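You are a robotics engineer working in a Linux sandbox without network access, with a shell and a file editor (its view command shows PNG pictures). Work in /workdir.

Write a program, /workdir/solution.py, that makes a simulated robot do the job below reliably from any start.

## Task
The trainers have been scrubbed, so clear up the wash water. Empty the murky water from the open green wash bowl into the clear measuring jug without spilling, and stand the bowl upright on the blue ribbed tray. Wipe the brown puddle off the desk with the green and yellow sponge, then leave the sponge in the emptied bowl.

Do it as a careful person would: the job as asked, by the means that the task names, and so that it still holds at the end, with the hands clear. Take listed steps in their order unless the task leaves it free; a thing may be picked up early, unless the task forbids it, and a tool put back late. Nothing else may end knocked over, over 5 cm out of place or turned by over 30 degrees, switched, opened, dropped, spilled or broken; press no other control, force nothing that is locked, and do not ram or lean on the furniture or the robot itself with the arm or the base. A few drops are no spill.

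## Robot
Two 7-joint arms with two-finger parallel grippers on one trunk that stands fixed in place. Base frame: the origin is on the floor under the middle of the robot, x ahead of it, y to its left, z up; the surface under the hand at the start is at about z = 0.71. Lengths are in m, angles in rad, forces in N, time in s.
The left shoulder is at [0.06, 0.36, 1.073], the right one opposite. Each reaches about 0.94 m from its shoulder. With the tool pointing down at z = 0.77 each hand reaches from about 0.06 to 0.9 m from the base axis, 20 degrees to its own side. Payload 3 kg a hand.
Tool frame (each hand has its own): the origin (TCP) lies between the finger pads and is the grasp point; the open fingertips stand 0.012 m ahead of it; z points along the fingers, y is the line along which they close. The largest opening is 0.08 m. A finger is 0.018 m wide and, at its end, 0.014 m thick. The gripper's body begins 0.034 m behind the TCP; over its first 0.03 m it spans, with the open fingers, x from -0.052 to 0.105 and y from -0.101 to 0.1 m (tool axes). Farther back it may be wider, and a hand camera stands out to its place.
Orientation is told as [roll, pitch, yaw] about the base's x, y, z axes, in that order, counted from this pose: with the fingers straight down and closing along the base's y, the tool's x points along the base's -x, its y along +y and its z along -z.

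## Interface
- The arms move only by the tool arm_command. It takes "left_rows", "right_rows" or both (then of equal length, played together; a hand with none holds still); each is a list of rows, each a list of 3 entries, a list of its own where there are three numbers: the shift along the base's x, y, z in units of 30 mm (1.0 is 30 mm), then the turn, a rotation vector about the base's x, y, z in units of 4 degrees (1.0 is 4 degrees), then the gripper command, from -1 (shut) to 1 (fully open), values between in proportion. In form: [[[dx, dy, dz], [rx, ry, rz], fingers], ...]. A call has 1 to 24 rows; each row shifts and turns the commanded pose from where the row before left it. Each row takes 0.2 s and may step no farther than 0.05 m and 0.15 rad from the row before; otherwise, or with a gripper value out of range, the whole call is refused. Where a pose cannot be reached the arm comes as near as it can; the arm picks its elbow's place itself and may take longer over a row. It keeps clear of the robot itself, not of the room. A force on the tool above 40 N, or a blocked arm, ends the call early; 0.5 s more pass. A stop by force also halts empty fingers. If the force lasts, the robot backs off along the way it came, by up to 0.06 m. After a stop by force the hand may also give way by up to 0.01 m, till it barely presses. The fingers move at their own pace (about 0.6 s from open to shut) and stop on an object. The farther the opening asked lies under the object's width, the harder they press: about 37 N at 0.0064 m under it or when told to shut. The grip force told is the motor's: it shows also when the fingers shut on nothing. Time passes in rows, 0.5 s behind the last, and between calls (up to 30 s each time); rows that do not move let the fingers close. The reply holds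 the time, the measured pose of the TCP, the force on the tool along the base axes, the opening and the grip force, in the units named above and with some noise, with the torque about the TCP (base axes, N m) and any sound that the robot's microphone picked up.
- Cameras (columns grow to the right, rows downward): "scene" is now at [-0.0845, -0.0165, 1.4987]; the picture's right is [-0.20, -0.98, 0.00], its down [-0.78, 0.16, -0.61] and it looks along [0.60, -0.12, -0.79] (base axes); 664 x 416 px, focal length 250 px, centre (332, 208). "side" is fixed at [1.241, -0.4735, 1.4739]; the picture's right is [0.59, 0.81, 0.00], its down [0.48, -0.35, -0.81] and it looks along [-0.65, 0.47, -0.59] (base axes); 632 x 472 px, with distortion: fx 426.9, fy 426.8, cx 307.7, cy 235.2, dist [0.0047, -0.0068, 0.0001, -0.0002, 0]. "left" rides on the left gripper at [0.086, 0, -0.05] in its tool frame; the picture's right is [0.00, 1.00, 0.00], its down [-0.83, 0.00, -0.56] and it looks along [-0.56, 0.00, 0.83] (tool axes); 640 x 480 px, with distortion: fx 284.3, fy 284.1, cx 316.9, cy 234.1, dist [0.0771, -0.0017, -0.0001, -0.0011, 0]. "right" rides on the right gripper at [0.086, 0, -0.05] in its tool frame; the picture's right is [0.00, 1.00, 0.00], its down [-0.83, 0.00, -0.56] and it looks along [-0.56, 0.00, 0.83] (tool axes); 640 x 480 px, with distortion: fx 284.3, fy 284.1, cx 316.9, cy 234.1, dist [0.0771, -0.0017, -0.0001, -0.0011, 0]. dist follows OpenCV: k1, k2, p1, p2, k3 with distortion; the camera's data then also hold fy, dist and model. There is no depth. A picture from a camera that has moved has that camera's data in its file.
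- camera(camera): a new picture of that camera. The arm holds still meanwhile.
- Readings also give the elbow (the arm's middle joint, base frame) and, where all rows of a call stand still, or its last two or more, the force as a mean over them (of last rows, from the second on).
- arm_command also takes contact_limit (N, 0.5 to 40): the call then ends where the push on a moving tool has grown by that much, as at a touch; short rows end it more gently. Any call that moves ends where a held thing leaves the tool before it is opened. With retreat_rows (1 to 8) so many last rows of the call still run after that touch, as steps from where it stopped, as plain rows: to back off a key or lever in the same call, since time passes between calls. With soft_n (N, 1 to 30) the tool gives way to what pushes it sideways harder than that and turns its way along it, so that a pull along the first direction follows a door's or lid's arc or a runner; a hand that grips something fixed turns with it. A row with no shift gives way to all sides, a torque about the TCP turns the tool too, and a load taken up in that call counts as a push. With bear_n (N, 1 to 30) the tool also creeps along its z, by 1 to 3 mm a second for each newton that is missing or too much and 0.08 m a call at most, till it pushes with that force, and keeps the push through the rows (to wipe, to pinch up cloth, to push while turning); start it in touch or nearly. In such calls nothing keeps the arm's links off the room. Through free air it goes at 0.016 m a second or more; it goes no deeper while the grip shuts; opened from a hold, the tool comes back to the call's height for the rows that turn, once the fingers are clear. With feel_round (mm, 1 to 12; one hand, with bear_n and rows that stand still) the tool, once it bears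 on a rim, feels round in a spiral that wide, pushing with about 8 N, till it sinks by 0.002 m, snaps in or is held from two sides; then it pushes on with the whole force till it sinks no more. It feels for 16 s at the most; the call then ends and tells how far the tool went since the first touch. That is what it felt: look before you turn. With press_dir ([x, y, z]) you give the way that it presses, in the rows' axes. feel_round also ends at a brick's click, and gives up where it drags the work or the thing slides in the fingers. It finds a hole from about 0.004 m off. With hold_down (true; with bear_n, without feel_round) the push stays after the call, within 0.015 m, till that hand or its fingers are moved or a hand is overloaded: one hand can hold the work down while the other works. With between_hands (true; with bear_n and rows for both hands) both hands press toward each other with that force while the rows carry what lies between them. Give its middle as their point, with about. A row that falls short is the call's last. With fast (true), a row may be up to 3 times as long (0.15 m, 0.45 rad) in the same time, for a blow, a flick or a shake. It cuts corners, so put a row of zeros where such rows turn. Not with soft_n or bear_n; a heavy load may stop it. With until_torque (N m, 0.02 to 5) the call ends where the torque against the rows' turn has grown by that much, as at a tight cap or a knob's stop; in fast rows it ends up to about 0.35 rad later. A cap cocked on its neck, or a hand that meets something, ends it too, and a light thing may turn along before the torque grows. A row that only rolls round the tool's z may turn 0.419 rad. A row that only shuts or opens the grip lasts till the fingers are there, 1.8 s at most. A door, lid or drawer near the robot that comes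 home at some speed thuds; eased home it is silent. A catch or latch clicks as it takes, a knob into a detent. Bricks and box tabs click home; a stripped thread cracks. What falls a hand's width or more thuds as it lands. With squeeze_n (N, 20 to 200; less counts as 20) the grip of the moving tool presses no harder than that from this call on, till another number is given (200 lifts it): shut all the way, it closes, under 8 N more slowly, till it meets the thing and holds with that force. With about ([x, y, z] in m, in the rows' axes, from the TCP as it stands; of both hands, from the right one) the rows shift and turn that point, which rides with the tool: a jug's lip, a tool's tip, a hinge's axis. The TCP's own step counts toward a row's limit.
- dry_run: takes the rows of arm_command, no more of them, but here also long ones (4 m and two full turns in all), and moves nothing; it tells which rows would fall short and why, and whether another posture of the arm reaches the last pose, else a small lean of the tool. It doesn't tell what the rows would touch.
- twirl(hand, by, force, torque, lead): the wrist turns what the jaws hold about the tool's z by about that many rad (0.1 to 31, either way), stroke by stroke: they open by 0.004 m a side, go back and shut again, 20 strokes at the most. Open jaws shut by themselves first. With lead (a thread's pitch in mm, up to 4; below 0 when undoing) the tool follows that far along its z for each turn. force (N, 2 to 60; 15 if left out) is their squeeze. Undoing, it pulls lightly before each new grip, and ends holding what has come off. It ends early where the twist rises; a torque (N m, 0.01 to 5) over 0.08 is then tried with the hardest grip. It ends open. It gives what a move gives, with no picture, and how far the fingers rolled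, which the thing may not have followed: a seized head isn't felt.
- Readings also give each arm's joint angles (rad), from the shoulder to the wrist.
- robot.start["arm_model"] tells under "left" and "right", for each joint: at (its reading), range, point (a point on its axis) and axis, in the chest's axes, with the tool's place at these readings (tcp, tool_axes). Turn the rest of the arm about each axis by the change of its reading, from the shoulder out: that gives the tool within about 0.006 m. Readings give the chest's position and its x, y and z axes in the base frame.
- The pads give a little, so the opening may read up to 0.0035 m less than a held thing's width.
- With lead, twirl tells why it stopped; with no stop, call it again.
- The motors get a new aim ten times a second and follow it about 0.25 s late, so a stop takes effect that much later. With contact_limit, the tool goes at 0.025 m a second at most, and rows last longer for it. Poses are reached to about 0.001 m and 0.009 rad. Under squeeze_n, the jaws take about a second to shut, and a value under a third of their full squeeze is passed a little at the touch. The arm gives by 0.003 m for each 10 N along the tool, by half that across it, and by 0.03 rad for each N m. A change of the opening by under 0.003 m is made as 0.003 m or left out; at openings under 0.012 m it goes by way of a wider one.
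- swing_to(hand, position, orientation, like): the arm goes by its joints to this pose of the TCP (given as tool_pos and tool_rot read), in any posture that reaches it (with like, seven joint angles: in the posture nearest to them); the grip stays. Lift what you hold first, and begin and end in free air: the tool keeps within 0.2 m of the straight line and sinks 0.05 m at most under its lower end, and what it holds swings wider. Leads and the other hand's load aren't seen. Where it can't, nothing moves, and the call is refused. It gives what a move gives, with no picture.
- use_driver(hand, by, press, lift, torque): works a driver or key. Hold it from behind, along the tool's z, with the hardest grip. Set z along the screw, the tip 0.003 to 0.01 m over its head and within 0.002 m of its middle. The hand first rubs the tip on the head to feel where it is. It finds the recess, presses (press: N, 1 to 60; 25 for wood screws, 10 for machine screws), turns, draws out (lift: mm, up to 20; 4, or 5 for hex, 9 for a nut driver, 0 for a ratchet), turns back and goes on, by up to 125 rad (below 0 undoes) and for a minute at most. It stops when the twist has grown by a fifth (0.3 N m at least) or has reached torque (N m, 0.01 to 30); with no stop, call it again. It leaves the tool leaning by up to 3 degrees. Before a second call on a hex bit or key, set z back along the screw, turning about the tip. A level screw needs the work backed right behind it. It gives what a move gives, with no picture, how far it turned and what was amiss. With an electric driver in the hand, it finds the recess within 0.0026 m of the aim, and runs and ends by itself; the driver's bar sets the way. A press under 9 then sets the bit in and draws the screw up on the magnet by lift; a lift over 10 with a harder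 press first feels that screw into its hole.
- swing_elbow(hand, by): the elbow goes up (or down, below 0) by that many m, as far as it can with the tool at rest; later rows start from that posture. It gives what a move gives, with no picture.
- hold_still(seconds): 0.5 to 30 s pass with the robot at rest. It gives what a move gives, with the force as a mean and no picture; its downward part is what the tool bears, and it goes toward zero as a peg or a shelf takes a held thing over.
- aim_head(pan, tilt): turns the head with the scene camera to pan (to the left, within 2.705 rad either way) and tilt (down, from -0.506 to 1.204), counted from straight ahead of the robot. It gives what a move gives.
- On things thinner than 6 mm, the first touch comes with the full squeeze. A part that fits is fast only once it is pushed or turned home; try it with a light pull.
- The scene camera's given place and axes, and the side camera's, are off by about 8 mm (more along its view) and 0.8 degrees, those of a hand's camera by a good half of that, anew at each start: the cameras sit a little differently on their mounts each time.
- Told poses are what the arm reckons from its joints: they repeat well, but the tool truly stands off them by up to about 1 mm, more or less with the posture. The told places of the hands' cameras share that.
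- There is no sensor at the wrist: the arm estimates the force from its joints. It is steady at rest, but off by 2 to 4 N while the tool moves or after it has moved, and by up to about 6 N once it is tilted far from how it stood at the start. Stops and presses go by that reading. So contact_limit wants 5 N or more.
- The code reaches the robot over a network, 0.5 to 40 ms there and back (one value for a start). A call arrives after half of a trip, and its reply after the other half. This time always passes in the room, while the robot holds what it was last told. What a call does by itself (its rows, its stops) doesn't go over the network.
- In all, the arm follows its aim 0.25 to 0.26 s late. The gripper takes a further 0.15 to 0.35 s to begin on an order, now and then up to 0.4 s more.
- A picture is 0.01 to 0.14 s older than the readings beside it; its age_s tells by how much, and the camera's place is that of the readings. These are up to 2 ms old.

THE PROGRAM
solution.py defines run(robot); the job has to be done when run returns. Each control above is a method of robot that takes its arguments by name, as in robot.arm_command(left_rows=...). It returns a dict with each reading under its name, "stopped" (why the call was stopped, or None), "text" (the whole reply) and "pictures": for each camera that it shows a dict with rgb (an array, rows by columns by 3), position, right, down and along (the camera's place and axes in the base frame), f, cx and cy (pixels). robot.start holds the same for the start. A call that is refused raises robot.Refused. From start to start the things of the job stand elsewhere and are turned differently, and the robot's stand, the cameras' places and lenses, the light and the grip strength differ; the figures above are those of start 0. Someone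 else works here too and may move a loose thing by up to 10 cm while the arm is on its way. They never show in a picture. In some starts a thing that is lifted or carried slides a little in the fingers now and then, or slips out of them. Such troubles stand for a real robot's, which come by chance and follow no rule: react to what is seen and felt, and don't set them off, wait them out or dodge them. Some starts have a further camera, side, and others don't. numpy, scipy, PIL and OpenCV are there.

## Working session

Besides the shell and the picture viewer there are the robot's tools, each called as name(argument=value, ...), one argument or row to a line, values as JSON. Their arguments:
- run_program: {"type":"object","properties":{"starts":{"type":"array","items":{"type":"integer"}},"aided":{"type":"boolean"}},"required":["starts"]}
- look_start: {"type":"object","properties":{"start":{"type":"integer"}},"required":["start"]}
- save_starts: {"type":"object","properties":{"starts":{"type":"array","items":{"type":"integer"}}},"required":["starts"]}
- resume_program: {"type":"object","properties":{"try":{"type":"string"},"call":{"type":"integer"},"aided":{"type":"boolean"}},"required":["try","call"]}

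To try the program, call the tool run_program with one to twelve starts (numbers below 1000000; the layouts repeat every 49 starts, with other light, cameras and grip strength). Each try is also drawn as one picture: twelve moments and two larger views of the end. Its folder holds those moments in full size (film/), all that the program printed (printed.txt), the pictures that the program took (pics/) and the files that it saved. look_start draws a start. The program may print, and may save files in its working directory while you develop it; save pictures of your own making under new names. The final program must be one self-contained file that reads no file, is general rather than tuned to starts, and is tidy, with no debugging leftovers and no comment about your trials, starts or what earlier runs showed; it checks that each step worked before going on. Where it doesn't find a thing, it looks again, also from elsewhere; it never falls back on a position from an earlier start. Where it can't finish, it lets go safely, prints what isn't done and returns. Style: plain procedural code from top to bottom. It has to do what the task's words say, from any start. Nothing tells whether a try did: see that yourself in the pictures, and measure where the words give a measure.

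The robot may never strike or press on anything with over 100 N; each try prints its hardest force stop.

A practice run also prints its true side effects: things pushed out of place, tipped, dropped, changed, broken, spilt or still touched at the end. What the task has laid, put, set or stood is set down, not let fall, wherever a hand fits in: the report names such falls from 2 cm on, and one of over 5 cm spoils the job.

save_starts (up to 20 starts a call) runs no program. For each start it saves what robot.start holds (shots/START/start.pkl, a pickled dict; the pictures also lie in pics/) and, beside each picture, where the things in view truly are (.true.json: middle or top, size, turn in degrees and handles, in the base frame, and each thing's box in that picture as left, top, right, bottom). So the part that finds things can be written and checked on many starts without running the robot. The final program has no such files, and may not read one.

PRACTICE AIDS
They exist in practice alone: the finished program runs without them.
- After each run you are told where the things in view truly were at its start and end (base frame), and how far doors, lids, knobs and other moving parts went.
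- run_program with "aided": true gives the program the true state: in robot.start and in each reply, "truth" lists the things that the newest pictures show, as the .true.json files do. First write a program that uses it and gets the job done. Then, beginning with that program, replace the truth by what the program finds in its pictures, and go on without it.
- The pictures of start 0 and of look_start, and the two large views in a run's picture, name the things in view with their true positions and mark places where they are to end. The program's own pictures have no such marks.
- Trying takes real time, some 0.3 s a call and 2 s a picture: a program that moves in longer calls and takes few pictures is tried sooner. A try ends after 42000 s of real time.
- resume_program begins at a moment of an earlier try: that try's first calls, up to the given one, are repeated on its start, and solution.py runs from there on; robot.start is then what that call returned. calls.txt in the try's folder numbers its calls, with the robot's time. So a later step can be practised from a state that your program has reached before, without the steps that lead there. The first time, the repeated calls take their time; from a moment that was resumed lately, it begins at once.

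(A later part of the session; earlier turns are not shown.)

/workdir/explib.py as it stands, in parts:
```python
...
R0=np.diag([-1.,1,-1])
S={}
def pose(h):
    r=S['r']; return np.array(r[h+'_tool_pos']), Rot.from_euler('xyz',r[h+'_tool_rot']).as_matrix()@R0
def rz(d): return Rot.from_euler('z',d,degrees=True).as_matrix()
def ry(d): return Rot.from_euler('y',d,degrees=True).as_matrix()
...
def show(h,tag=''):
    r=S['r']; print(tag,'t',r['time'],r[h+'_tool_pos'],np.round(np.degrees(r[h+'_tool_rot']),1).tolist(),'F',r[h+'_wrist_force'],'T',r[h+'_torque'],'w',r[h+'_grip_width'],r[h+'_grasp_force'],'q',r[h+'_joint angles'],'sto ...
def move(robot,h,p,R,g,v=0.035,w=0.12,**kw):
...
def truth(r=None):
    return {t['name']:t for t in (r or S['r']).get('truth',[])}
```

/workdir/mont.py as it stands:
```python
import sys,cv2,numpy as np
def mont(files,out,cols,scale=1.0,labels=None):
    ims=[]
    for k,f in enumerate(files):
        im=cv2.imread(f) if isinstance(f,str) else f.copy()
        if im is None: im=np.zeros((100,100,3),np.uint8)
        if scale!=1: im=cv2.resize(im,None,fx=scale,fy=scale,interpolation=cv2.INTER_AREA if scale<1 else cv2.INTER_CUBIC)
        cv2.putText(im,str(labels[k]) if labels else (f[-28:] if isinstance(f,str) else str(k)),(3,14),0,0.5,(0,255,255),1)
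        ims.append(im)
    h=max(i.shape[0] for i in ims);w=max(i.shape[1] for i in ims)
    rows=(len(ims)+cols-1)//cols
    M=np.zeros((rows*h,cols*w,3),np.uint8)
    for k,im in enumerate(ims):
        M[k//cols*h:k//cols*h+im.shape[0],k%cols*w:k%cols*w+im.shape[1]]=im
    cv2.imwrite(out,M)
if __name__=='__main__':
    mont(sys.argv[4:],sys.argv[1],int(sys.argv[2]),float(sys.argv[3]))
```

View /workdir/v/a.png

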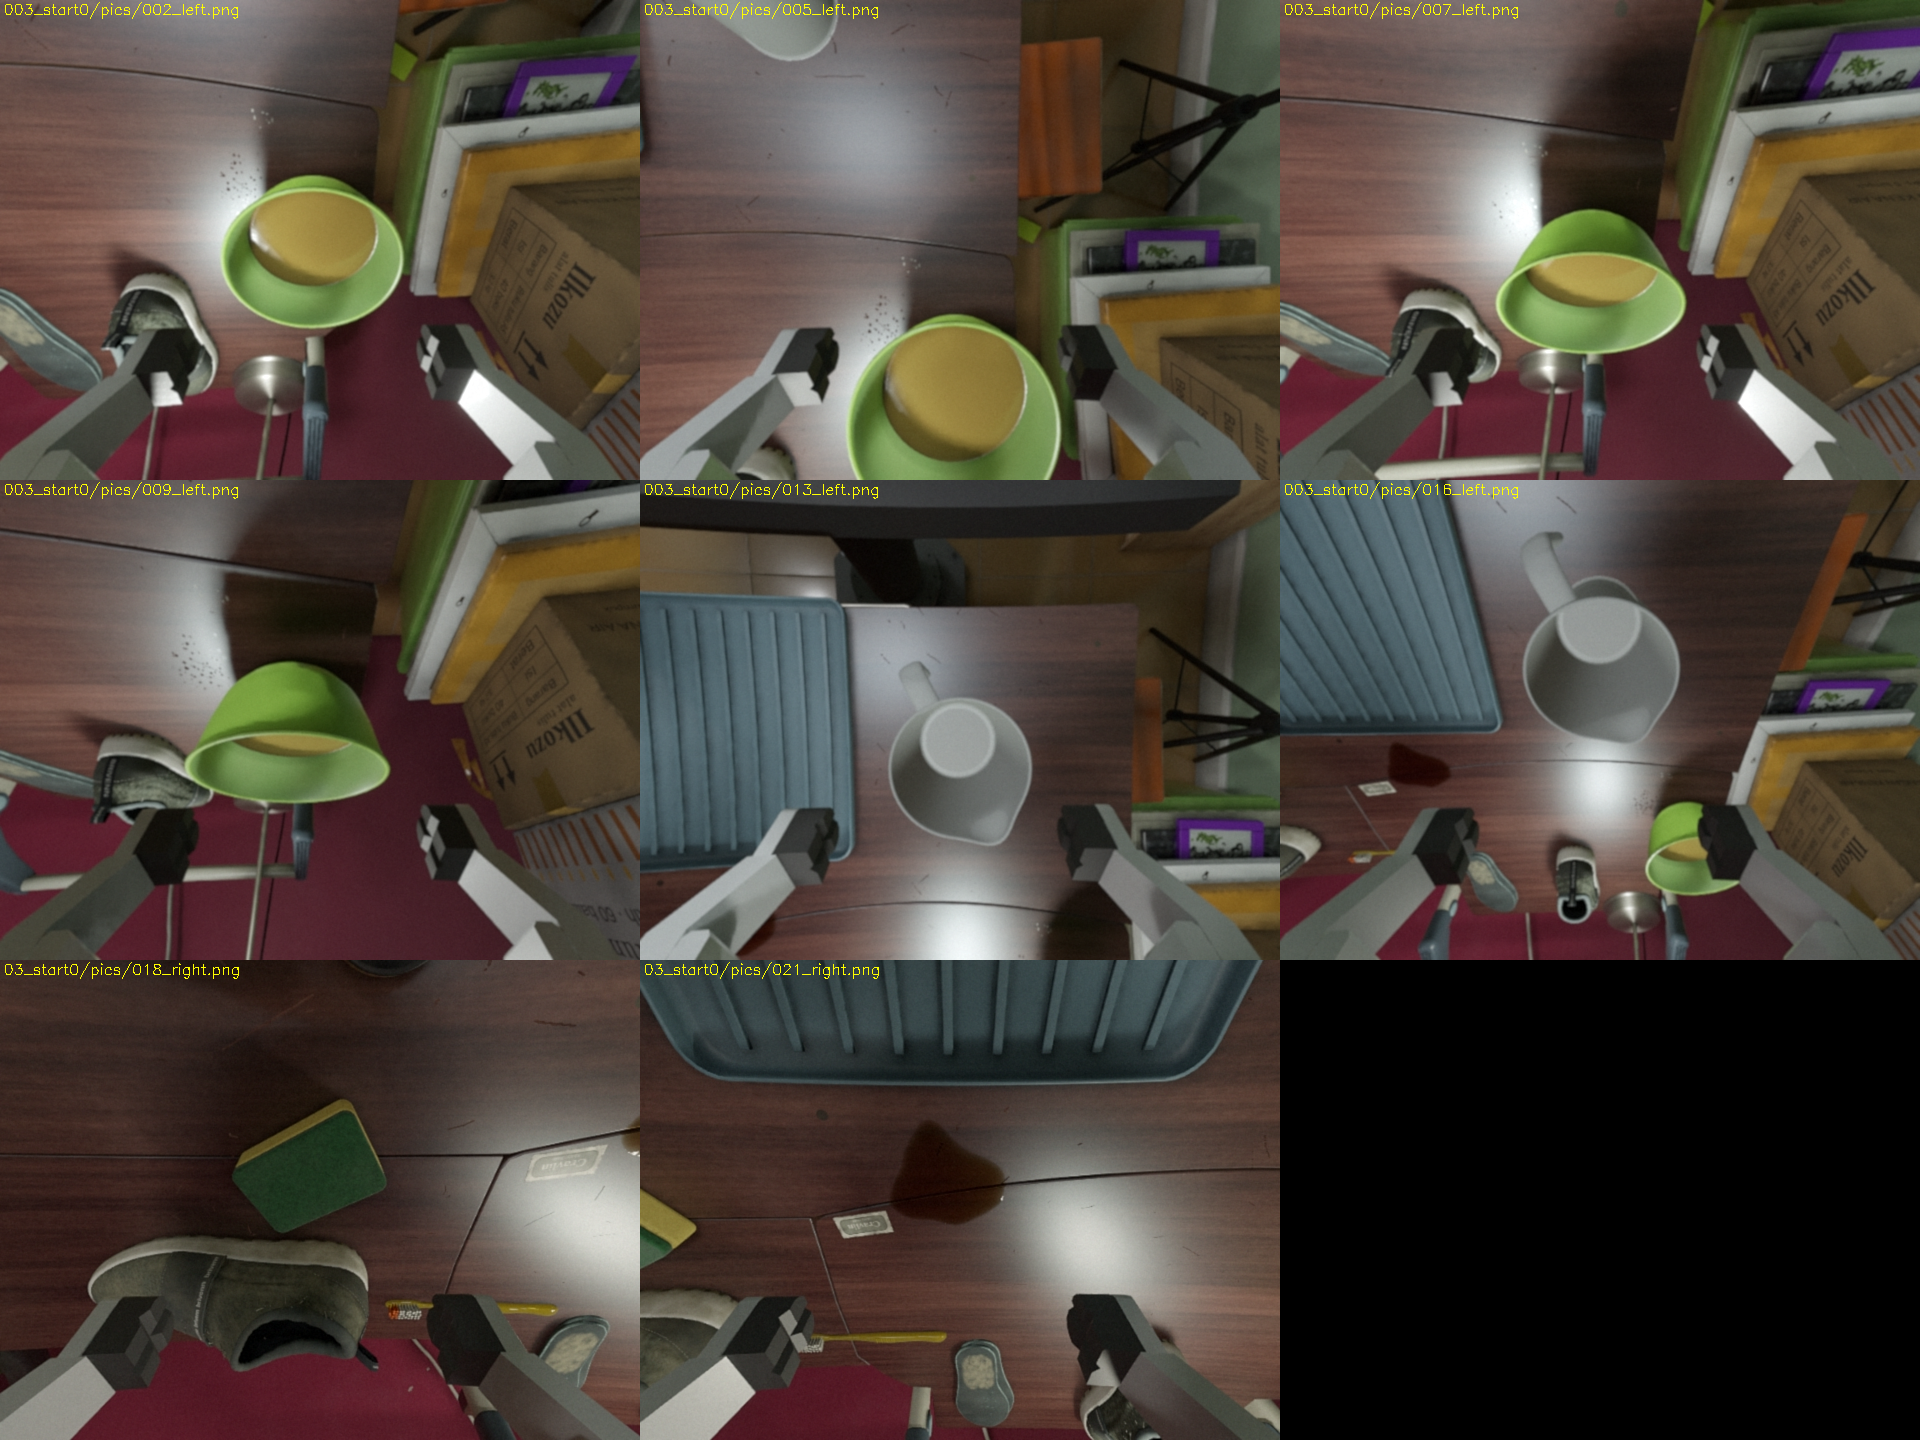

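```bash
cd /workdir; cat > camlib.py <<'E'
import numpy as np, json, cv2
def load(f):
    p=json.load(open(f.replace('.png','.json')))
    for k in('position','right','down','along','dist'):
        if k in p: p[k]=np.array(p[k],float)
    p['rgb']=cv2.imread(f)[:,:,::-1].copy(); return p
def project(p,P):
    d=np.asarray(P,float)-p['position']
    z=d@p['along']; x=d@p['right']/z; y=d@p['down']/z
    k=p.get('dist')
    if k is not None:
        r2=x*x+y*y; f=1+k[0]*r2+k[1]*r2*r2+k[4]*r2**3
        x,y=x*f+2*k[2]*x*y+k[3]*(r2+2*x*x), y*f+k[2]*(r2+2*y*y)+2*k[3]*x*y
    return np.stack([p['cx']+p['f']*x,p['cy']+p.get('fy',p['f'])*y],-1)
def rays(p,uv):
    K=np.array([[p['f'],0,p['cx']],[0,p.get('fy',p['f']),p['cy']],[0,0,1]])
    n=cv2.undistortPoints(np.asarray(uv,float).reshape(-1,1,2),K,p.get('dist')).reshape(-1,2)
    return n[:,:1]*p['right']+n[:,1:]*p['down']+p['along']
def onplane(p,uv,z):
    d=rays(p,uv); return p['position']+d*((z-p['position'][2])/d[:,2])[:,None]
def circ(c,r,z,n=90):
    a=np.linspace(0,2*np.pi,n,endpoint=False); return np.c_[c[0]+r*np.cos(a),c[1]+r*np.sin(a),np.full(n,z)]
E
cat > prof.py <<'E'
from camlib import *
from scipy.optimize import least_squares
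from mont import mont
P='runs/003_start0/pics/'
out=[]
for f in ['002_left','007_left','009_left']:
    p=load(P+f+'.png'); hsv=cv2.cvtColor(p['rgb'],cv2.COLOR_RGB2HSV)
    m=((hsv[...,0]>18)&(hsv[...,0]<60)&(hsv[...,1]>50)&(hsv[...,2]>45)).astype(np.uint8)
    m=cv2.morphologyEx(m,cv2.MORPH_OPEN,np.ones((5,5)))
    n,lab=cv2.connectedComponents(m); u=project(p,[0.808,0.349,0.78]).astype(int)
    m=(lab==lab[u[1],u[0]]).astype(np.uint8)
    c=max(cv2.findContours(m,0,1)[0],key=len)[:,0].astype(float)
    Q=onplane(p,c,0.798); far=Q[:,0]>0.81
    s=least_squares(lambda v:np.hypot(Q[far,0]-v[0],Q[far,1]-v[1])-v[2],[0.808,0.349,0.08],loss='soft_l1',f_scale=0.001).x
    print(f,s)
    pr=[]
    for z in np.arange(0.71,0.80,0.008):
        Q=onplane(p,c,z); pr.append(np.sort(np.hypot(Q[:,0]-s[0],Q[:,1]-s[1]))[10])
    print(np.round(pr,4))
for f in ['013_left','016_left']:
    p=load(P+f+'.png'); im=cv2.resize(p['rgb'][:,:,::-1],None,fx=3,fy=3,interpolation=cv2.INTER_CUBIC)
    c=np.array([0.422,0.181])-0.0175*np.array([np.cos(np.radians(-153)),np.sin(np.radians(-153))])
    for r,z in[(0.06,0.855),(0.05,0.712)]:
        for u in project(p,circ(c,r,z)): cv2.circle(im,tuple((u*3+1).astype(int)),1,(0,0,255),-1)
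    out.append(im[150:1150,600:1300])
mont(out,'v/a.png',2)
E
python3 prof.py
```

```text
002_left [0.81454194 0.34426519 0.08290833]
[0.0621 0.0652 0.0682 0.0708 0.0731 0.075  0.077  0.0785 0.0804 0.0826
 0.0838 0.0795]
007_left [0.81779139 0.34212826 0.0828349 ]
[0.0573 0.0628 0.0656 0.0681 0.0706 0.0727 0.0748 0.0765 0.0784 0.0807
 0.0833 0.0784]
009_left [0.82455431 0.33933629 0.08217815]
[0.0586 0.0638 0.0669 0.0699 0.072  0.0744 0.0765 0.0785 0.0803 0.0826
 0.0857 0.0735]
```

View /workdir/v/a.png

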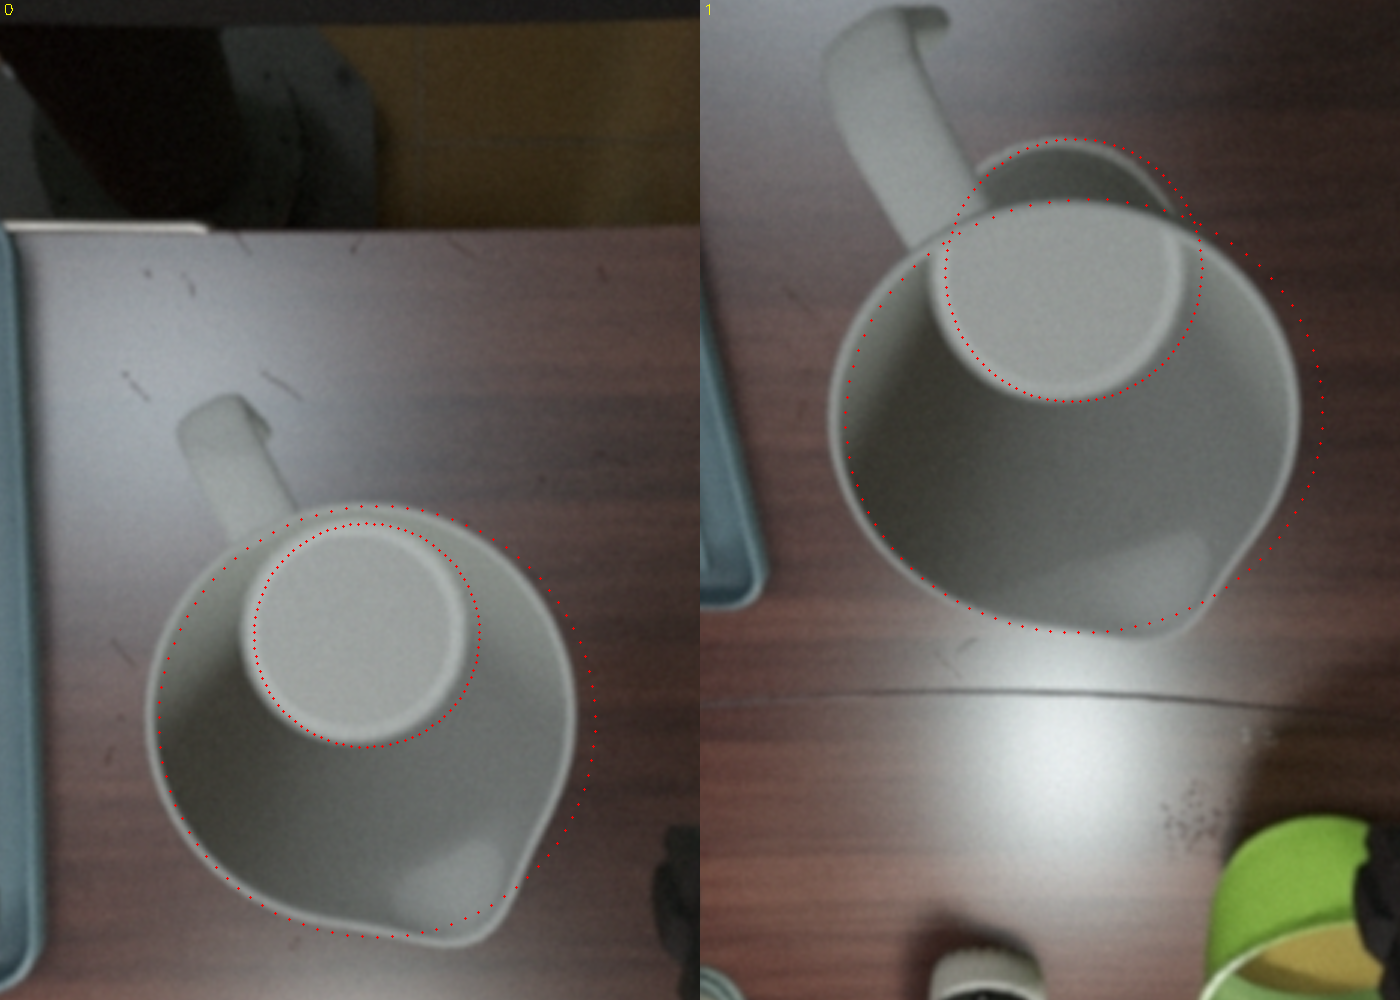

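```bash
cd /workdir; cat >> explib.py <<'E'
def look(robot,cam,*names):
    r=robot.camera(camera=cam); T=truth(r)
    for n in names:
        if n in T: print('   ',cam,n,{k:v for k,v in T[n].items() if k in('centre','tilt','yaw','foot_top_z','top_z','corners')}, [ (k,v) for k,v in T[n].items() if k not in('name','centre','tilt','yaw','foot_top_z','top_z','corners','size','handles')])
    return r
def path(robot,h,poses,g,**kw):
    p0,Ra=pose(h); rows=[]
    for p,R in poses:
        rows.append([((p-p0)/0.03).tolist(),(np.degrees(Rot.from_matrix(R@Ra.T).as_rotvec())/4).tolist(),g]); p0,Ra=p,R
    for i in range(0,len(rows),24):
        S['r']=robot.arm_command(**{h+'_rows':rows[i:i+24]},**kw); show(h,'path')
        if S['r']['stopped']: break
    return S['r']
def grip(robot,h,g,n=6,**kw):
    S['r']=robot.arm_command(**{h+'_rows':[[[0,0,0],[0,0,0],g]]*n},**kw); show(h,'grip')
def hold(robot,h,s=1):
    S['r']=robot.hold_still(seconds=s); show(h,'hold')
E
cat > body.py <<'E'
def run(robot):
    S['r']=robot.start
    T=truth()
    b=np.array(T['wash bowl']['centre']); b[2]=0.799; j=np.array(T['measuring jug']['centre']); a=np.radians(T['measuring jug']['yaw'])
    j=j-0.0175*np.array([np.cos(a),np.sin(a),0]); j[2]=0.855
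    move(robot,'right',[0.45,-0.35,1.05],rz(80)@ry(-30)@R0,1)
    Rg=ry(-13)@rz(-90)@R0; z=Rg[:,2]
    pg=b+[-0.0805,0,0]+0.022*z
    move(robot,'left',pg-0.1*z,Rg,0.2); look(robot,'left','wash bowl')
    move(robot,'left',pg,Rg,0.2,v=0.02); hold(robot,'left')
    grip(robot,'left',-1); look(robot,'left','wash bowl')
    move(robot,'left',pg+[0,0,0.03],Rg,-1,v=0.008); hold(robot,'left'); look(robot,'left','wash bowl'); look(robot,'scene')
    # bowl frame: rim centre c, rotation B
    tool=lambda c,B:(c+B@(pg-b),B@Rg)
    move(robot,'left',pg+[-0.02,0,0.16],Rg,-1,v=0.015); hold(robot,'left');look(robot,'left','wash bowl')
    B=rz(90); u=B[:,0]
    lip=j-0.02*u+[0,0,0.105]
    move(robot,'left',*tool(lip-0.0825*u,B),-1,v=0.02,w=0.07); look(robot,'left','wash bowl'); look(robot,'right','wash bowl'); look(robot,'scene')
    def at(th):
        Bt=B@ry(th); H=np.interp(th,[0,25,40,60,80],[0.105,0.065,0.045,0.028,0.02])
        return tool(j-0.02*u+[0,0,H]-0.0825*Bt[:,0],Bt)
    for t0 in range(0,96,12):
        path(robot,'left',[at(t) for t in np.linspace(t0,t0+12,13)[1:]],-1); hold(robot,'left',0.5)
        look(robot,'right','wash bowl')
    look(robot,'left'); look(robot,'side')
    hold(robot,'left',2)
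    path(robot,'left',[at(t) for t in np.linspace(96,0,25)[1:]],-1); hold(robot,'left'); look(robot,'left','wash bowl');look(robot,'right')
    move(robot,'right',[0.45,-0.5,1.15],R0,1)
    t=np.array(T['drying tray']['top'])
    c=t+[0,0,0.089]
    move(robot,'left',*tool(c+[0,0,0.16],B),-1)
    move(robot,'left',*tool(c+[0,0,0.02],B),-1)
    move(robot,'left',*tool(c+[0,0,-0.01],B),-1,v=0.003,contact_limit=5); look(robot,'left','wash bowl')
    grip(robot,'left',0.2); look(robot,'left','wash bowl')
    p,R=pose('left'); move(robot,'left',p-0.1*R[:,2],R,0.2); look(robot,'left','wash bowl')
    move(robot,'left',[0.45,0.35,1.15],R0,1); look(robot,'scene','wash bowl')
E
cat explib.py body.py > solution.py
```

```text
(no output)
```

run_program(
  starts=[0],
  aided=true,
)

```text
start 0: the program ran to its end; ended at 95 s after 62 calls; force stops 0; side effects: spilled 9 ml or g; sponge was laid on the spill, not wiped over it; something was spilt; picture: runs/004_start0/film.png
truly, at the start (base frame, m): wash bowl middle [0.808, 0.349, 0.755], turned 83.0 degrees; measuring jug middle [0.422, 0.181, 0.782], turned -153.0 degrees; drying tray top [0.42, -0.1, 0.717], turned -90.0 degrees; sponge middle [0.707, -0.375, 0.726]
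truly, at the end (base frame, m): wash bowl middle [0.423, -0.101, 0.762], turned 171.0 degrees; measuring jug middle [0.422, 0.181, 0.782], turned -153.0 degrees; drying tray top [0.42, -0.1, 0.717], turned -90.0 degrees; sponge middle [0.707, -0.375, 0.726]; nail brush middle [0.56, -0.445, 0.727], turned -102.0 degrees
truly, parts that move: right desk drawer slides from 0 (shut) to 260 (open) mm: 0 at the start, 0 to 0 on the way, 0 at the end; lamp head turns from 0 (shut) to 30 (open) degrees: 0.1 at the start, 0.1 to 0.1 on the way, 0.1 at the end; lamp switch turns from 0 (shut) to 60 (open) degrees: 60 at the start, 60 to 60 on the way, 60 at the end; left desk drawer slides from 0 (shut) to 260 (open) mm: 0 at the start, 0 to 0 on the way, 0 at the end
97, 'foot_top_z': [0.865, 1.062]} []
hold t 66.0 [0.4373, 0.1643, 1.0352] [-82.9, -0.1, -0.2] F [-0.4, -2.1, 0.3] T [0.27, -0.1, 0.0] w 0.003 36.9 q [0.326, -0.148, -0.323, 2.667, 1.473, 1.429, -0.949] stop None []
path t 71.3 [0.438, 0.0109, 0.9385] [12.8, -0.5, 0.1] F [1.1, 1.2, -0.2] T [-0.29, 0.16, 0.24] w 0.003 37.1 q [0.536, 0.168, 0.258, 2.203, -0.251, 0.949, 0.962] stop None []
hold t 72.8 [0.4381, 0.0109, 0.9383] [12.8, -0.4, 0.1] F [1.1, 0.2, -0.7] T [-0.23, 0.12, 0.27] w 0.003 36.9 q [0.536, 0.166, 0.258, 2.204, -0.25, 0.949, 0.962] stop None []
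    left wash bowl {'centre': [0.441, 0.085, 0.913], 'yaw': 171.0, 'tilt': 1, 'foot_top_z': [0.866, 0.96]} []
move t 77.4 [0.4502, -0.4999, 1.15] [0.0, 0.0, 0.1] F [0.5, 2.5, 1.6] T [-0.39, 0.19, -0.04] w 0.08 0.0 q [-0.145, -0.463, -0.169, 2.33, -0.08, 1.269, -0.276] stop None []
move t 79.7 [0.4195, -0.1759, 0.9443] [12.8, 0.1, 0.2] F [0.3, 1.3, -1.6] T [-0.23, 0.26, 0.09] w 0.003 37.3 q [0.752, 0.553, 0.314, 1.609, -0.293, 1.215, 1.173] stop None []
move t 81.6 [0.4203, -0.1755, 0.8047] [13.3, 0.1, -0.2] F [0.5, -0.1, -0.9] T [-0.16, 0.21, 0.29] w 0.003 37.4 q [0.789, 0.775, 0.257, 1.623, -0.365, 0.995, 1.225] stop None []
move t 84.6 [0.4205, -0.1762, 0.7856] [13.8, -0.2, -0.2] F [1.0, 0.9, -0.3] T [-0.1, 0.1, 0.23] w 0.003 37.1 q [0.803, 0.815, 0.243, 1.604, -0.379, 0.977, 1.237] stop stopped in row 12 (left hand): the force on the tool changed by as much as was asked; the commanded pose now lies on the row's line, as far along as the tool got []
    left wash bowl {'centre': [0.423, -0.101, 0.762], 'yaw': 171.0, 'tilt': 1, 'foot_top_z': [0.716, 0.808]} []
grip t 86.7 [0.4203, -0.1756, 0.7854] [13.3, 0.3, -0.2] F [1.5, 1.1, -0.9] T [-0.21, 0.2, 0.1] w 0.0478 0.0 q [0.794, 0.813, 0.248, 1.611, -0.372, 0.969, 1.229] stop None []
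    left wash bowl {'centre': [0.423, -0.101, 0.762], 'yaw': 171.0, 'tilt': 0, 'foot_top_z': [0.717, 0.806]} []
move t 88.3 [0.4203, -0.1984, 0.8823] [13.2, 0.3, -0.2] F [1.8, 1.8, 0.5] T [-0.33, 0.3, 0.17] w 0.0478 0.1 q [0.805, 0.702, 0.278, 1.529, -0.319, 1.157, 1.197] stop None []
    left wash bowl {'centre': [0.423, -0.101, 0.762], 'yaw': 171.0, 'tilt': 0, 'foot_top_z': [0.717, 0.806]} []
move t 94.9 [0.45, 0.3508, 1.1502] [-0.2, -0.1, 0.5] F [0.2, 0.8, -2.2] T [-0.17, 0.11, 0.03] w 0.0798 0.1 q [0.244, -0.543, -0.185, 2.391, -0.096, 1.286, 0.12] stop None []
    scene wash bowl {'centre': [0.423, -0.101, 0.762], 'yaw': 171.0, 'tilt': 0, 'foot_top_z': [0.717, 0.806]} []
```

```bash
cd /workdir; R=runs/004_start0; sed 's/stop None \[\]//; s/foot_top_z/ft/; s/wash bowl//' $R/printed.txt | cut -c1-175 | head -45; ls $R/pics/*.png | xargs -n1 basename | tr '\n' ' '
```

```text
move t 4.5 [0.4503, -0.3496, 1.05] [0.1, -30.0, 80.1] F [0.3, -0.2, 1.9] T [-0.14, 0.24, -0.04] w 0.08 0.0 q [0.415, -0.543, -0.564, 2.651, 0.302, 0.937, -1.663] 
move t 9.3 [0.7104, 0.3492, 0.8747] [12.9, 0.0, -89.8] F [0.0, 0.1, -0.1] T [-0.22, 0.13, 0.17] w 0.048 0.0 q [-0.115, 0.492, 0.129, 2.005, -0.145, 0.426, -1.45] 
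    left  {'centre': [0.808, 0.349, 0.755], 'yaw': 83.0, 'tilt': 0, 'ft': [0.71, 0.799]} []
move t 11.4 [0.7324, 0.3494, 0.7783] [12.9, 0.0, -90.3] F [0.1, -0.1, 0.4] T [-0.09, 0.14, 0.17] w 0.048 0.1 q [-0.087, 0.749, 0.094, 1.862, -0.187, 0.312, -1.429] 
hold t 12.9 [0.7325, 0.3493, 0.7782] [12.9, 0.0, -90.3] F [0.2, 0.0, 0.5] T [-0.12, 0.17, 0.21] w 0.048 0.0 q [-0.087, 0.749, 0.094, 1.862, -0.187, 0.312, -1.429] 
grip t 15.4 [0.7328, 0.3495, 0.7786] [13.5, -0.2, -90.0] F [1.0, 2.0, 2.4] T [-0.34, -0.15, 0.32] w 0.003 37.1 q [-0.087, 0.747, 0.094, 1.868, -0.185, 0.298, -1.426] 
    left  {'centre': [0.808, 0.347, 0.755], 'yaw': 82.0, 'tilt': 0, 'ft': [0.71, 0.8]} []
move t 17.1 [0.7313, 0.3489, 0.8065] [12.7, 0.3, -90.3] F [0.7, 1.6, -5.2] T [-0.25, 0.45, 0.1] w 0.003 37.2 q [-0.093, 0.682, 0.103, 1.887, -0.185, 0.36, -1.428] 
hold t 18.6 [0.7313, 0.3491, 0.8062] [12.6, 0.3, -90.3] F [0.5, 1.5, -5.3] T [-0.25, 0.45, 0.09] w 0.003 37.5 q [-0.093, 0.684, 0.103, 1.887, -0.185, 0.36, -1.429] 
    left  {'centre': [0.806, 0.346, 0.781], 'yaw': 81.0, 'tilt': 2, 'ft': [0.733, 0.828]} []
move t 22.0 [0.7129, 0.3485, 0.938] [12.9, 0.1, -89.8] F [0.0, 0.9, -6.2] T [-0.28, 0.38, -0.02] w 0.003 37.1 q [-0.147, 0.382, 0.171, 1.988, -0.127, 0.553, -1.463] 
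hold t 23.5 [0.7129, 0.3485, 0.938] [12.9, 0.1, -89.8] F [-0.1, 0.9, -6.1] T [-0.29, 0.38, -0.03] w 0.003 37.0 q [-0.147, 0.382, 0.171, 1.988, -0.127, 0.553, -1.463] 
    left  {'centre': [0.788, 0.346, 0.913], 'yaw': 81.0, 'tilt': 1, 'ft': [0.865, 0.96]} []
move t 32.0 [0.438, 0.0108, 0.9382] [12.9, -0.2, -0.3] F [1.2, 2.5, -4.9] T [-0.66, 0.31, 0.17] w 0.003 37.4 q [0.552, 0.166, 0.241, 2.203, -0.246, 0.951, 0.949] 
    left  {'centre': [0.441, 0.085, 0.913], 'yaw': 171.0, 'tilt': 1, 'ft': [0.866, 0.96]} []
    right  {'centre': [0.441, 0.085, 0.913], 'yaw': 171.0, 'tilt': 1, 'ft': [0.866, 0.96]} []
path t 34.9 [0.4381, 0.0099, 0.953] [1.4, 0.2, -0.1] F [-0.3, 0.2, -6.9] T [-0.53, 0.03, -0.05] w 0.003 37.0 q [0.503, 0.077, 0.25, 2.302, -0.049, 0.784, 0.785] 
hold t 35.9 [0.438, 0.0099, 0.9529] [1.4, 0.2, -0.1] F [-0.3, 0.3, -6.9] T [-0.54, 0.03, -0.04] w 0.003 37.0 q [0.503, 0.079, 0.25, 2.302, -0.051, 0.784, 0.785] 
    right  {'centre': [0.44, 0.078, 0.913], 'yaw': 171.0, 'tilt': 13, 'ft': [0.851, 0.976]} []
path t 38.9 [0.4375, 0.0157, 0.9664] [-11.1, 0.0, 0.2] F [1.5, 0.1, -5.6] T [-0.48, 0.14, 0.0] w 0.003 36.8 q [0.475, -0.01, 0.243, 2.414, 0.255, 0.623, 0.52] 
hold t 39.9 [0.4375, 0.0156, 0.9663] [-11.1, 0.0, 0.2] F [1.3, 0.1, -5.5] T [-0.47, 0.13, 0.0] w 0.003 36.9 q [0.475, -0.01, 0.243, 2.414, 0.255, 0.623, 0.52] 
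    right  {'centre': [0.44, 0.073, 0.913], 'yaw': 172.0, 'tilt': 25, 'ft': [0.833, 0.992]} []
path t 42.8 [0.4371, 0.028, 0.9815] [-22.8, -0.1, 0.1] F [0.7, -0.6, -5.0] T [-0.28, 0.08, -0.04] w 0.003 36.7 q [0.483, -0.087, 0.199, 2.489, 0.627, 0.565, 0.178] 
hold t 43.8 [0.4374, 0.0291, 0.9809] [-23.2, -0.1, 0.1] F [-0.9, 0.5, -5.6] T [-0.34, -0.13, 0.0] w 0.003 36.9 q [0.483, -0.087, 0.197, 2.491, 0.642, 0.564, 0.164] 
    right  {'centre': [0.44, 0.074, 0.917], 'yaw': 173.0, 'tilt': 37, 'ft': [0.825, 1.009]} []
path t 46.7 [0.4371, 0.0469, 0.9973] [-34.8, -0.1, -0.1] F [0.1, -1.1, -4.2] T [-0.23, 0.07, -0.1] w 0.003 36.7 q [0.497, -0.155, 0.119, 2.538, 0.984, 0.616, -0.173] 
hold t 47.7 [0.4372, 0.047, 0.9973] [-34.8, -0.1, -0.2] F [-0.7, -1.1, -3.3] T [-0.15, -0.06, 0.0] w 0.003 37.2 q [0.497, -0.155, 0.119, 2.538, 0.984, 0.616, -0.173] 
    right  {'centre': [0.44, 0.079, 0.925], 'yaw': 173.0, 'tilt': 49, 'ft': [0.826, 1.025]} []
path t 50.7 [0.4381, 0.0719, 1.0088] [-47.1, 0.3, 0.0] F [0.5, -2.2, -2.9] T [-0.07, -0.03, -0.05] w 0.003 37.2 q [0.482, -0.206, 0.016, 2.583, 1.244, 0.754, -0.461] 
hold t 51.7 [0.4379, 0.0717, 1.0087] [-47.1, 0.3, -0.1] F [0.4, -2.2, -2.6] T [-0.06, -0.04, -0.05] w 0.003 37.4 q [0.482, -0.206, 0.016, 2.583, 1.243, 0.752, -0.461] 
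    right  {'centre': [0.44, 0.087, 0.932], 'yaw': 175.0, 'tilt': 61, 'ft': [0.829, 1.035]} []
path t 54.6 [0.4376, 0.0997, 1.0223] [-58.9, -0.3, 0.2] F [0.5, -2.2, -1.5] T [0.15, -0.06, -0.1] w 0.003 36.9 q [0.443, -0.244, -0.091, 2.634, 1.393, 0.93, -0.668] 
hold t 55.6 [0.4376, 0.0996, 1.0223] [-58.9, -0.3, 0.2] F [0.5, -2.2, -1.5] T [0.16, -0.06, -0.1] w 0.003 36.8 q [0.443, -0.244, -0.091, 2.632, 1.393, 0.93, -0.668] 
    right  {'centre': [0.441, 0.099, 0.944], 'yaw': 177.0, 'tilt': 73, 'ft': [0.84, 1.047]} []
path t 58.5 [0.4376, 0.1311, 1.029] [-71.3, 0.0, -0.1] F [-0.8, -1.2, -0.3] T [0.14, -0.07, 0.07] w 0.003 37.0 q [0.386, -0.218, -0.213, 2.66, 1.459, 1.175, -0.827] 
hold t 59.5 [0.4376, 0.1311, 1.0292] [-71.2, 0.0, 0.0] F [-1.0, -1.1, -0.2] T [0.14, -0.07, 0.08] w 0.003 36.9 q [0.386, -0.218, -0.211, 2.66, 1.457, 1.173, -0.827] 
    right  {'centre': [0.44, 0.114, 0.952], 'yaw': 178.0, 'tilt': 85, 'ft': [0.855, 1.05]} []
path t 62.5 [0.4372, 0.1643, 1.0353] [-82.9, -0.1, -0.2] F [-0.4, -2.2, 0.3] T [0.28, -0.1, 0.0] w 0.003 37.6 q [0.326, -0.148, -0.325, 2.667, 1.473, 1.431, -0.949] 
hold t 63.5 [0.4373, 0.1643, 1.0352] [-82.9, -0.1, -0.2] F [-0.3, -2.2, 0.3] T [0.27, -0.1, 0.0] w 0.003 37.2 q [0.326, -0.148, -0.323, 2.667, 1.473, 1.429, -0.949] 
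    right  {'centre': [0.44, 0.132, 0.964], 'yaw': 180.0, 'tilt': 97, 'ft': [0.865, 1.062]} []
hold t 66.0 [0.4373, 0.1643, 1.0352] [-82.9, -0.1, -0.2] F [-0.4, -2.1, 0.3] T [0.27, -0.1, 0.0] w 0.003 36.9 q [0.326, -0.148, -0.323, 2.667, 1.473, 1.429, -0.949] 
path t 71.3 [0.438, 0.0109, 0.9385] [12.8, -0.5, 0.1] F [1.1, 1.2, -0.2] T [-0.29, 0.16, 0.24] w 0.003 37.1 q [0.536, 0.168, 0.258, 2.203, -0.251, 0.949, 0.962] 
hold t 72.8 [0.4381, 0.0109, 0.9383] [12.8, -0.4, 0.1] F [1.1, 0.2, -0.7] T [-0.23, 0.12, 0.27] w 0.003 36.9 q [0.536, 0.166, 0.258, 2.204, -0.25, 0.949, 0.962] 
    left  {'centre': [0.441, 0.085, 0.913], 'yaw': 171.0, 'tilt': 1, 'ft': [0.866, 0.96]} []
move t 77.4 [0.4502, -0.4999, 1.15] [0.0, 0.0, 0.1] F [0.5, 2.5, 1.6] T [-0.39, 0.19, -0.04] w 0.08 0.0 q [-0.145, -0.463, -0.169, 2.33, -0.08, 1.269, -0.276] 
000_left.png 000_right.png 000_scene.png 000_side.png 004_left.png 009_left.png 012_left.png 013_scene.png 016_left.png 020_left.png 021_right.png 022_scene.png 025_right.png 029_right.png 032_right.png 036_right.png 039_right.png 043_right.png 046_right.png 050_right.png 051_left.png 052_side.png 057_left.png 058_right.png 065_left.png 067_left.png 069_left.png 073_scene.png 
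```

```bash
cd /workdir; P=runs/004_start0/pics; python3 mont.py v/a.png 4 0.75 $P/004_left.png $P/012_left.png $P/022_scene.png $P/025_right.png $P/029_right.png $P/032_right.png $P/036_right.png $P/039_right.png $P/043_right.png $P/050_right.png $P/051_left.png $P/052_side.png $P/057_left.png $P/058_right.png $P/069_left.png $P/073_scene.png
```

```text
(no output)
```

View /workdir/v/a.png

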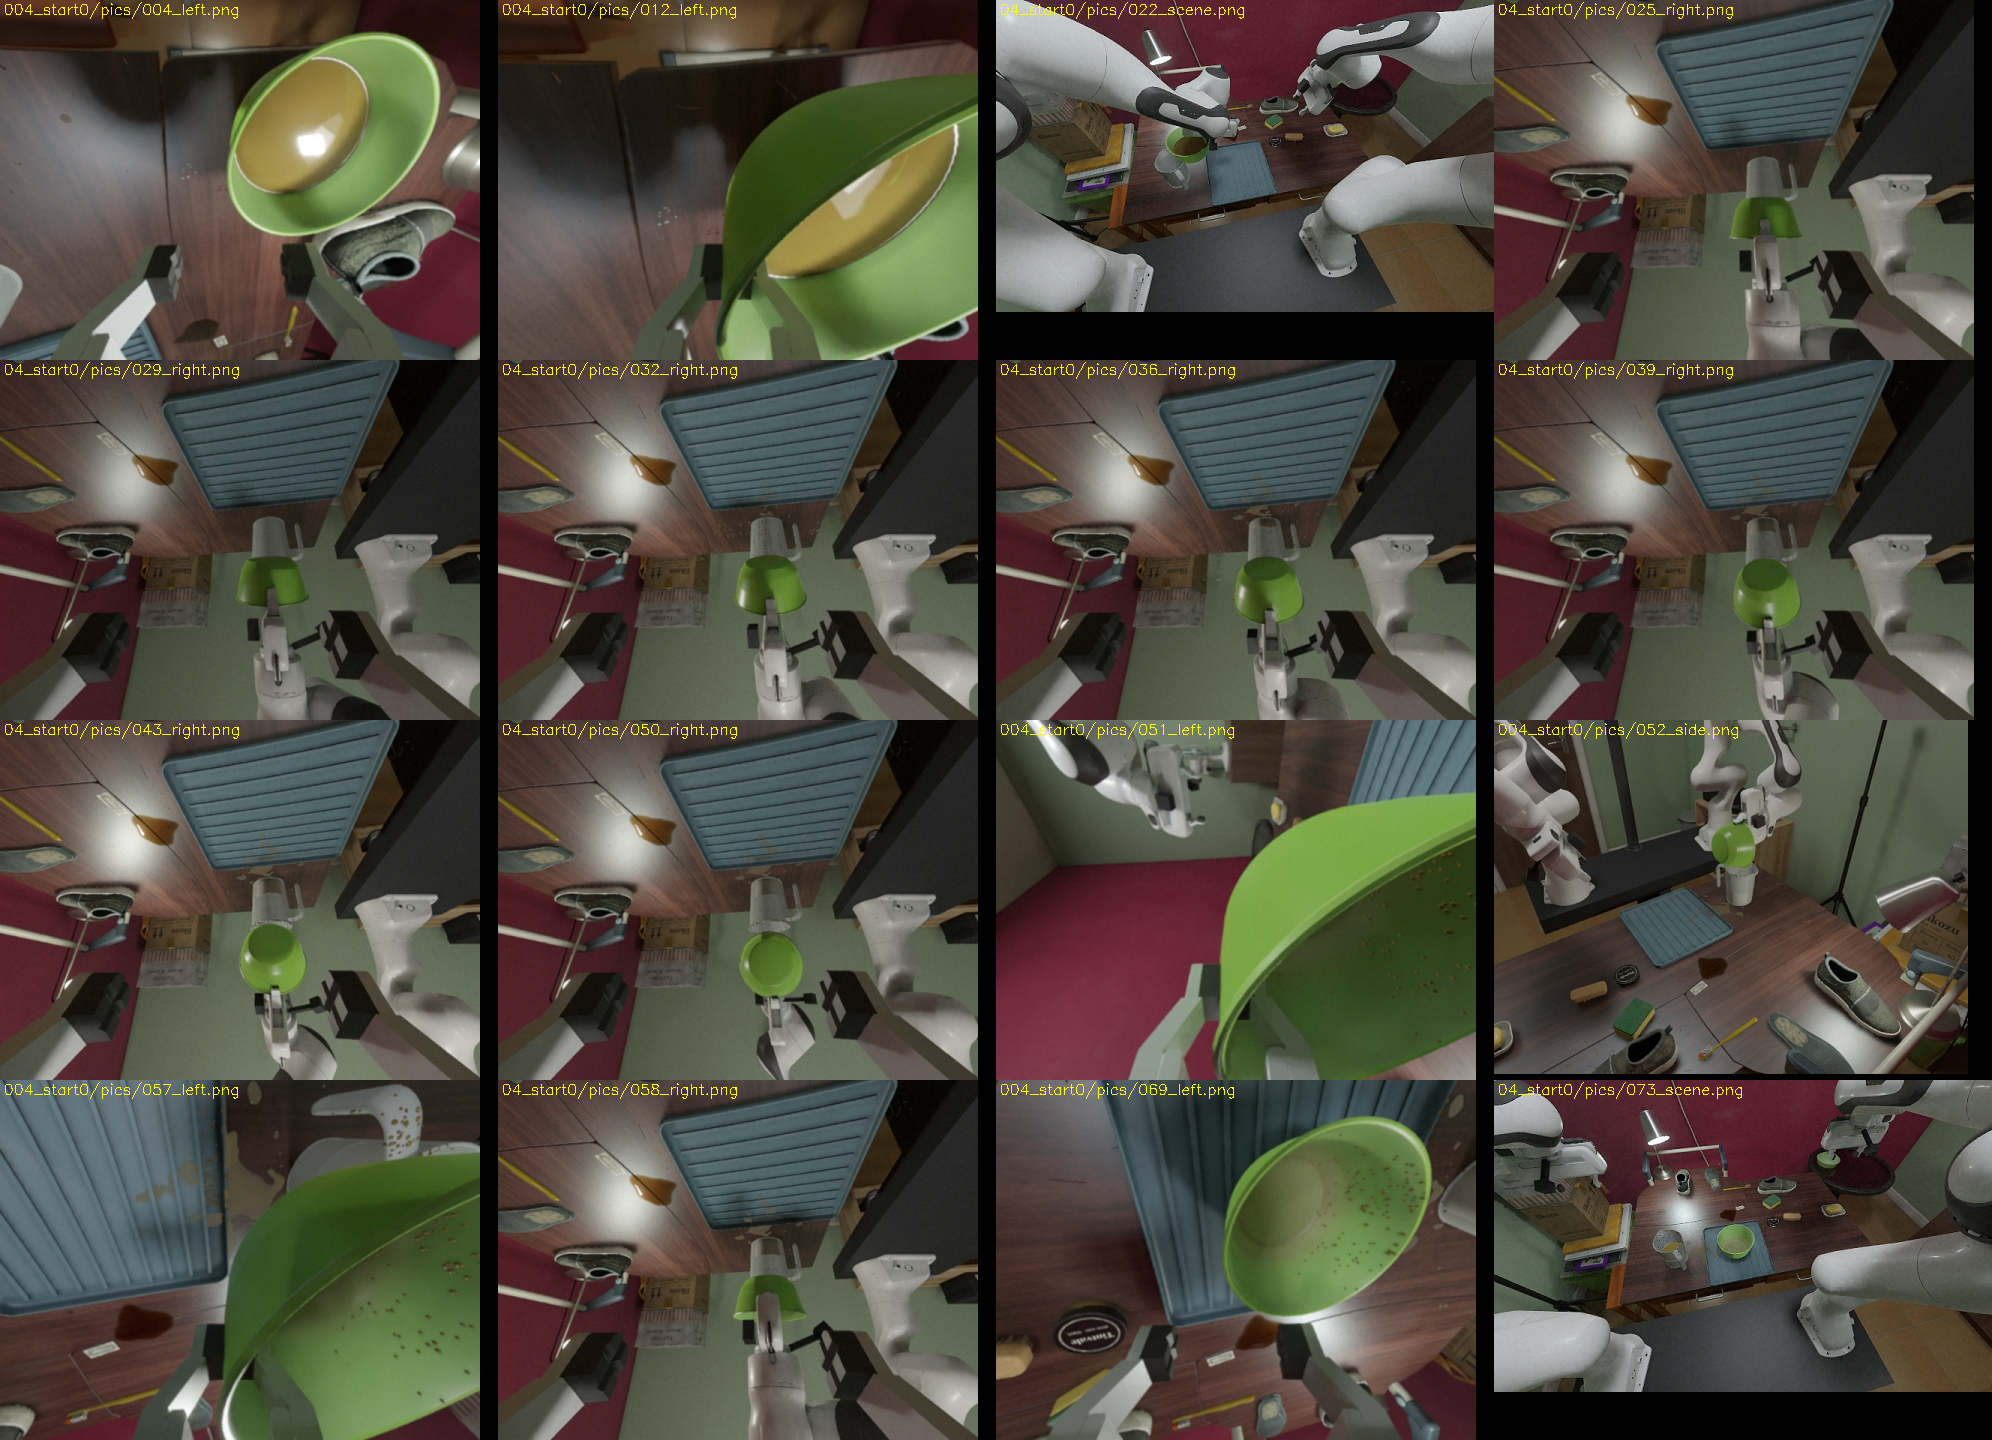

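```bash
cd /workdir; python3 - <<'E'
import cv2
from mont import mont
P='runs/004_start0/pics/'
ims=[cv2.imread(P+f+'_right.png')[130:350,290:450][::-1,::-1] for f in ['029','032','036','039','043']]
ims=[cv2.resize(cv2.convertScaleAbs(i,alpha=1.6),None,fx=2.5,fy=2.5,interpolation=cv2.INTER_CUBIC) for i in ims]
mont(ims,'v/a.png',5)
E
ls runs/004_start0/film
```

```text
00_0s.png
01_9s.png
02_19s.png
03_29s.png
04_32s.png
05_47s.png
06_55s.png
07_71s.png
08_77s.png
09_85s.png
10_95s.png
11_95s.png
```

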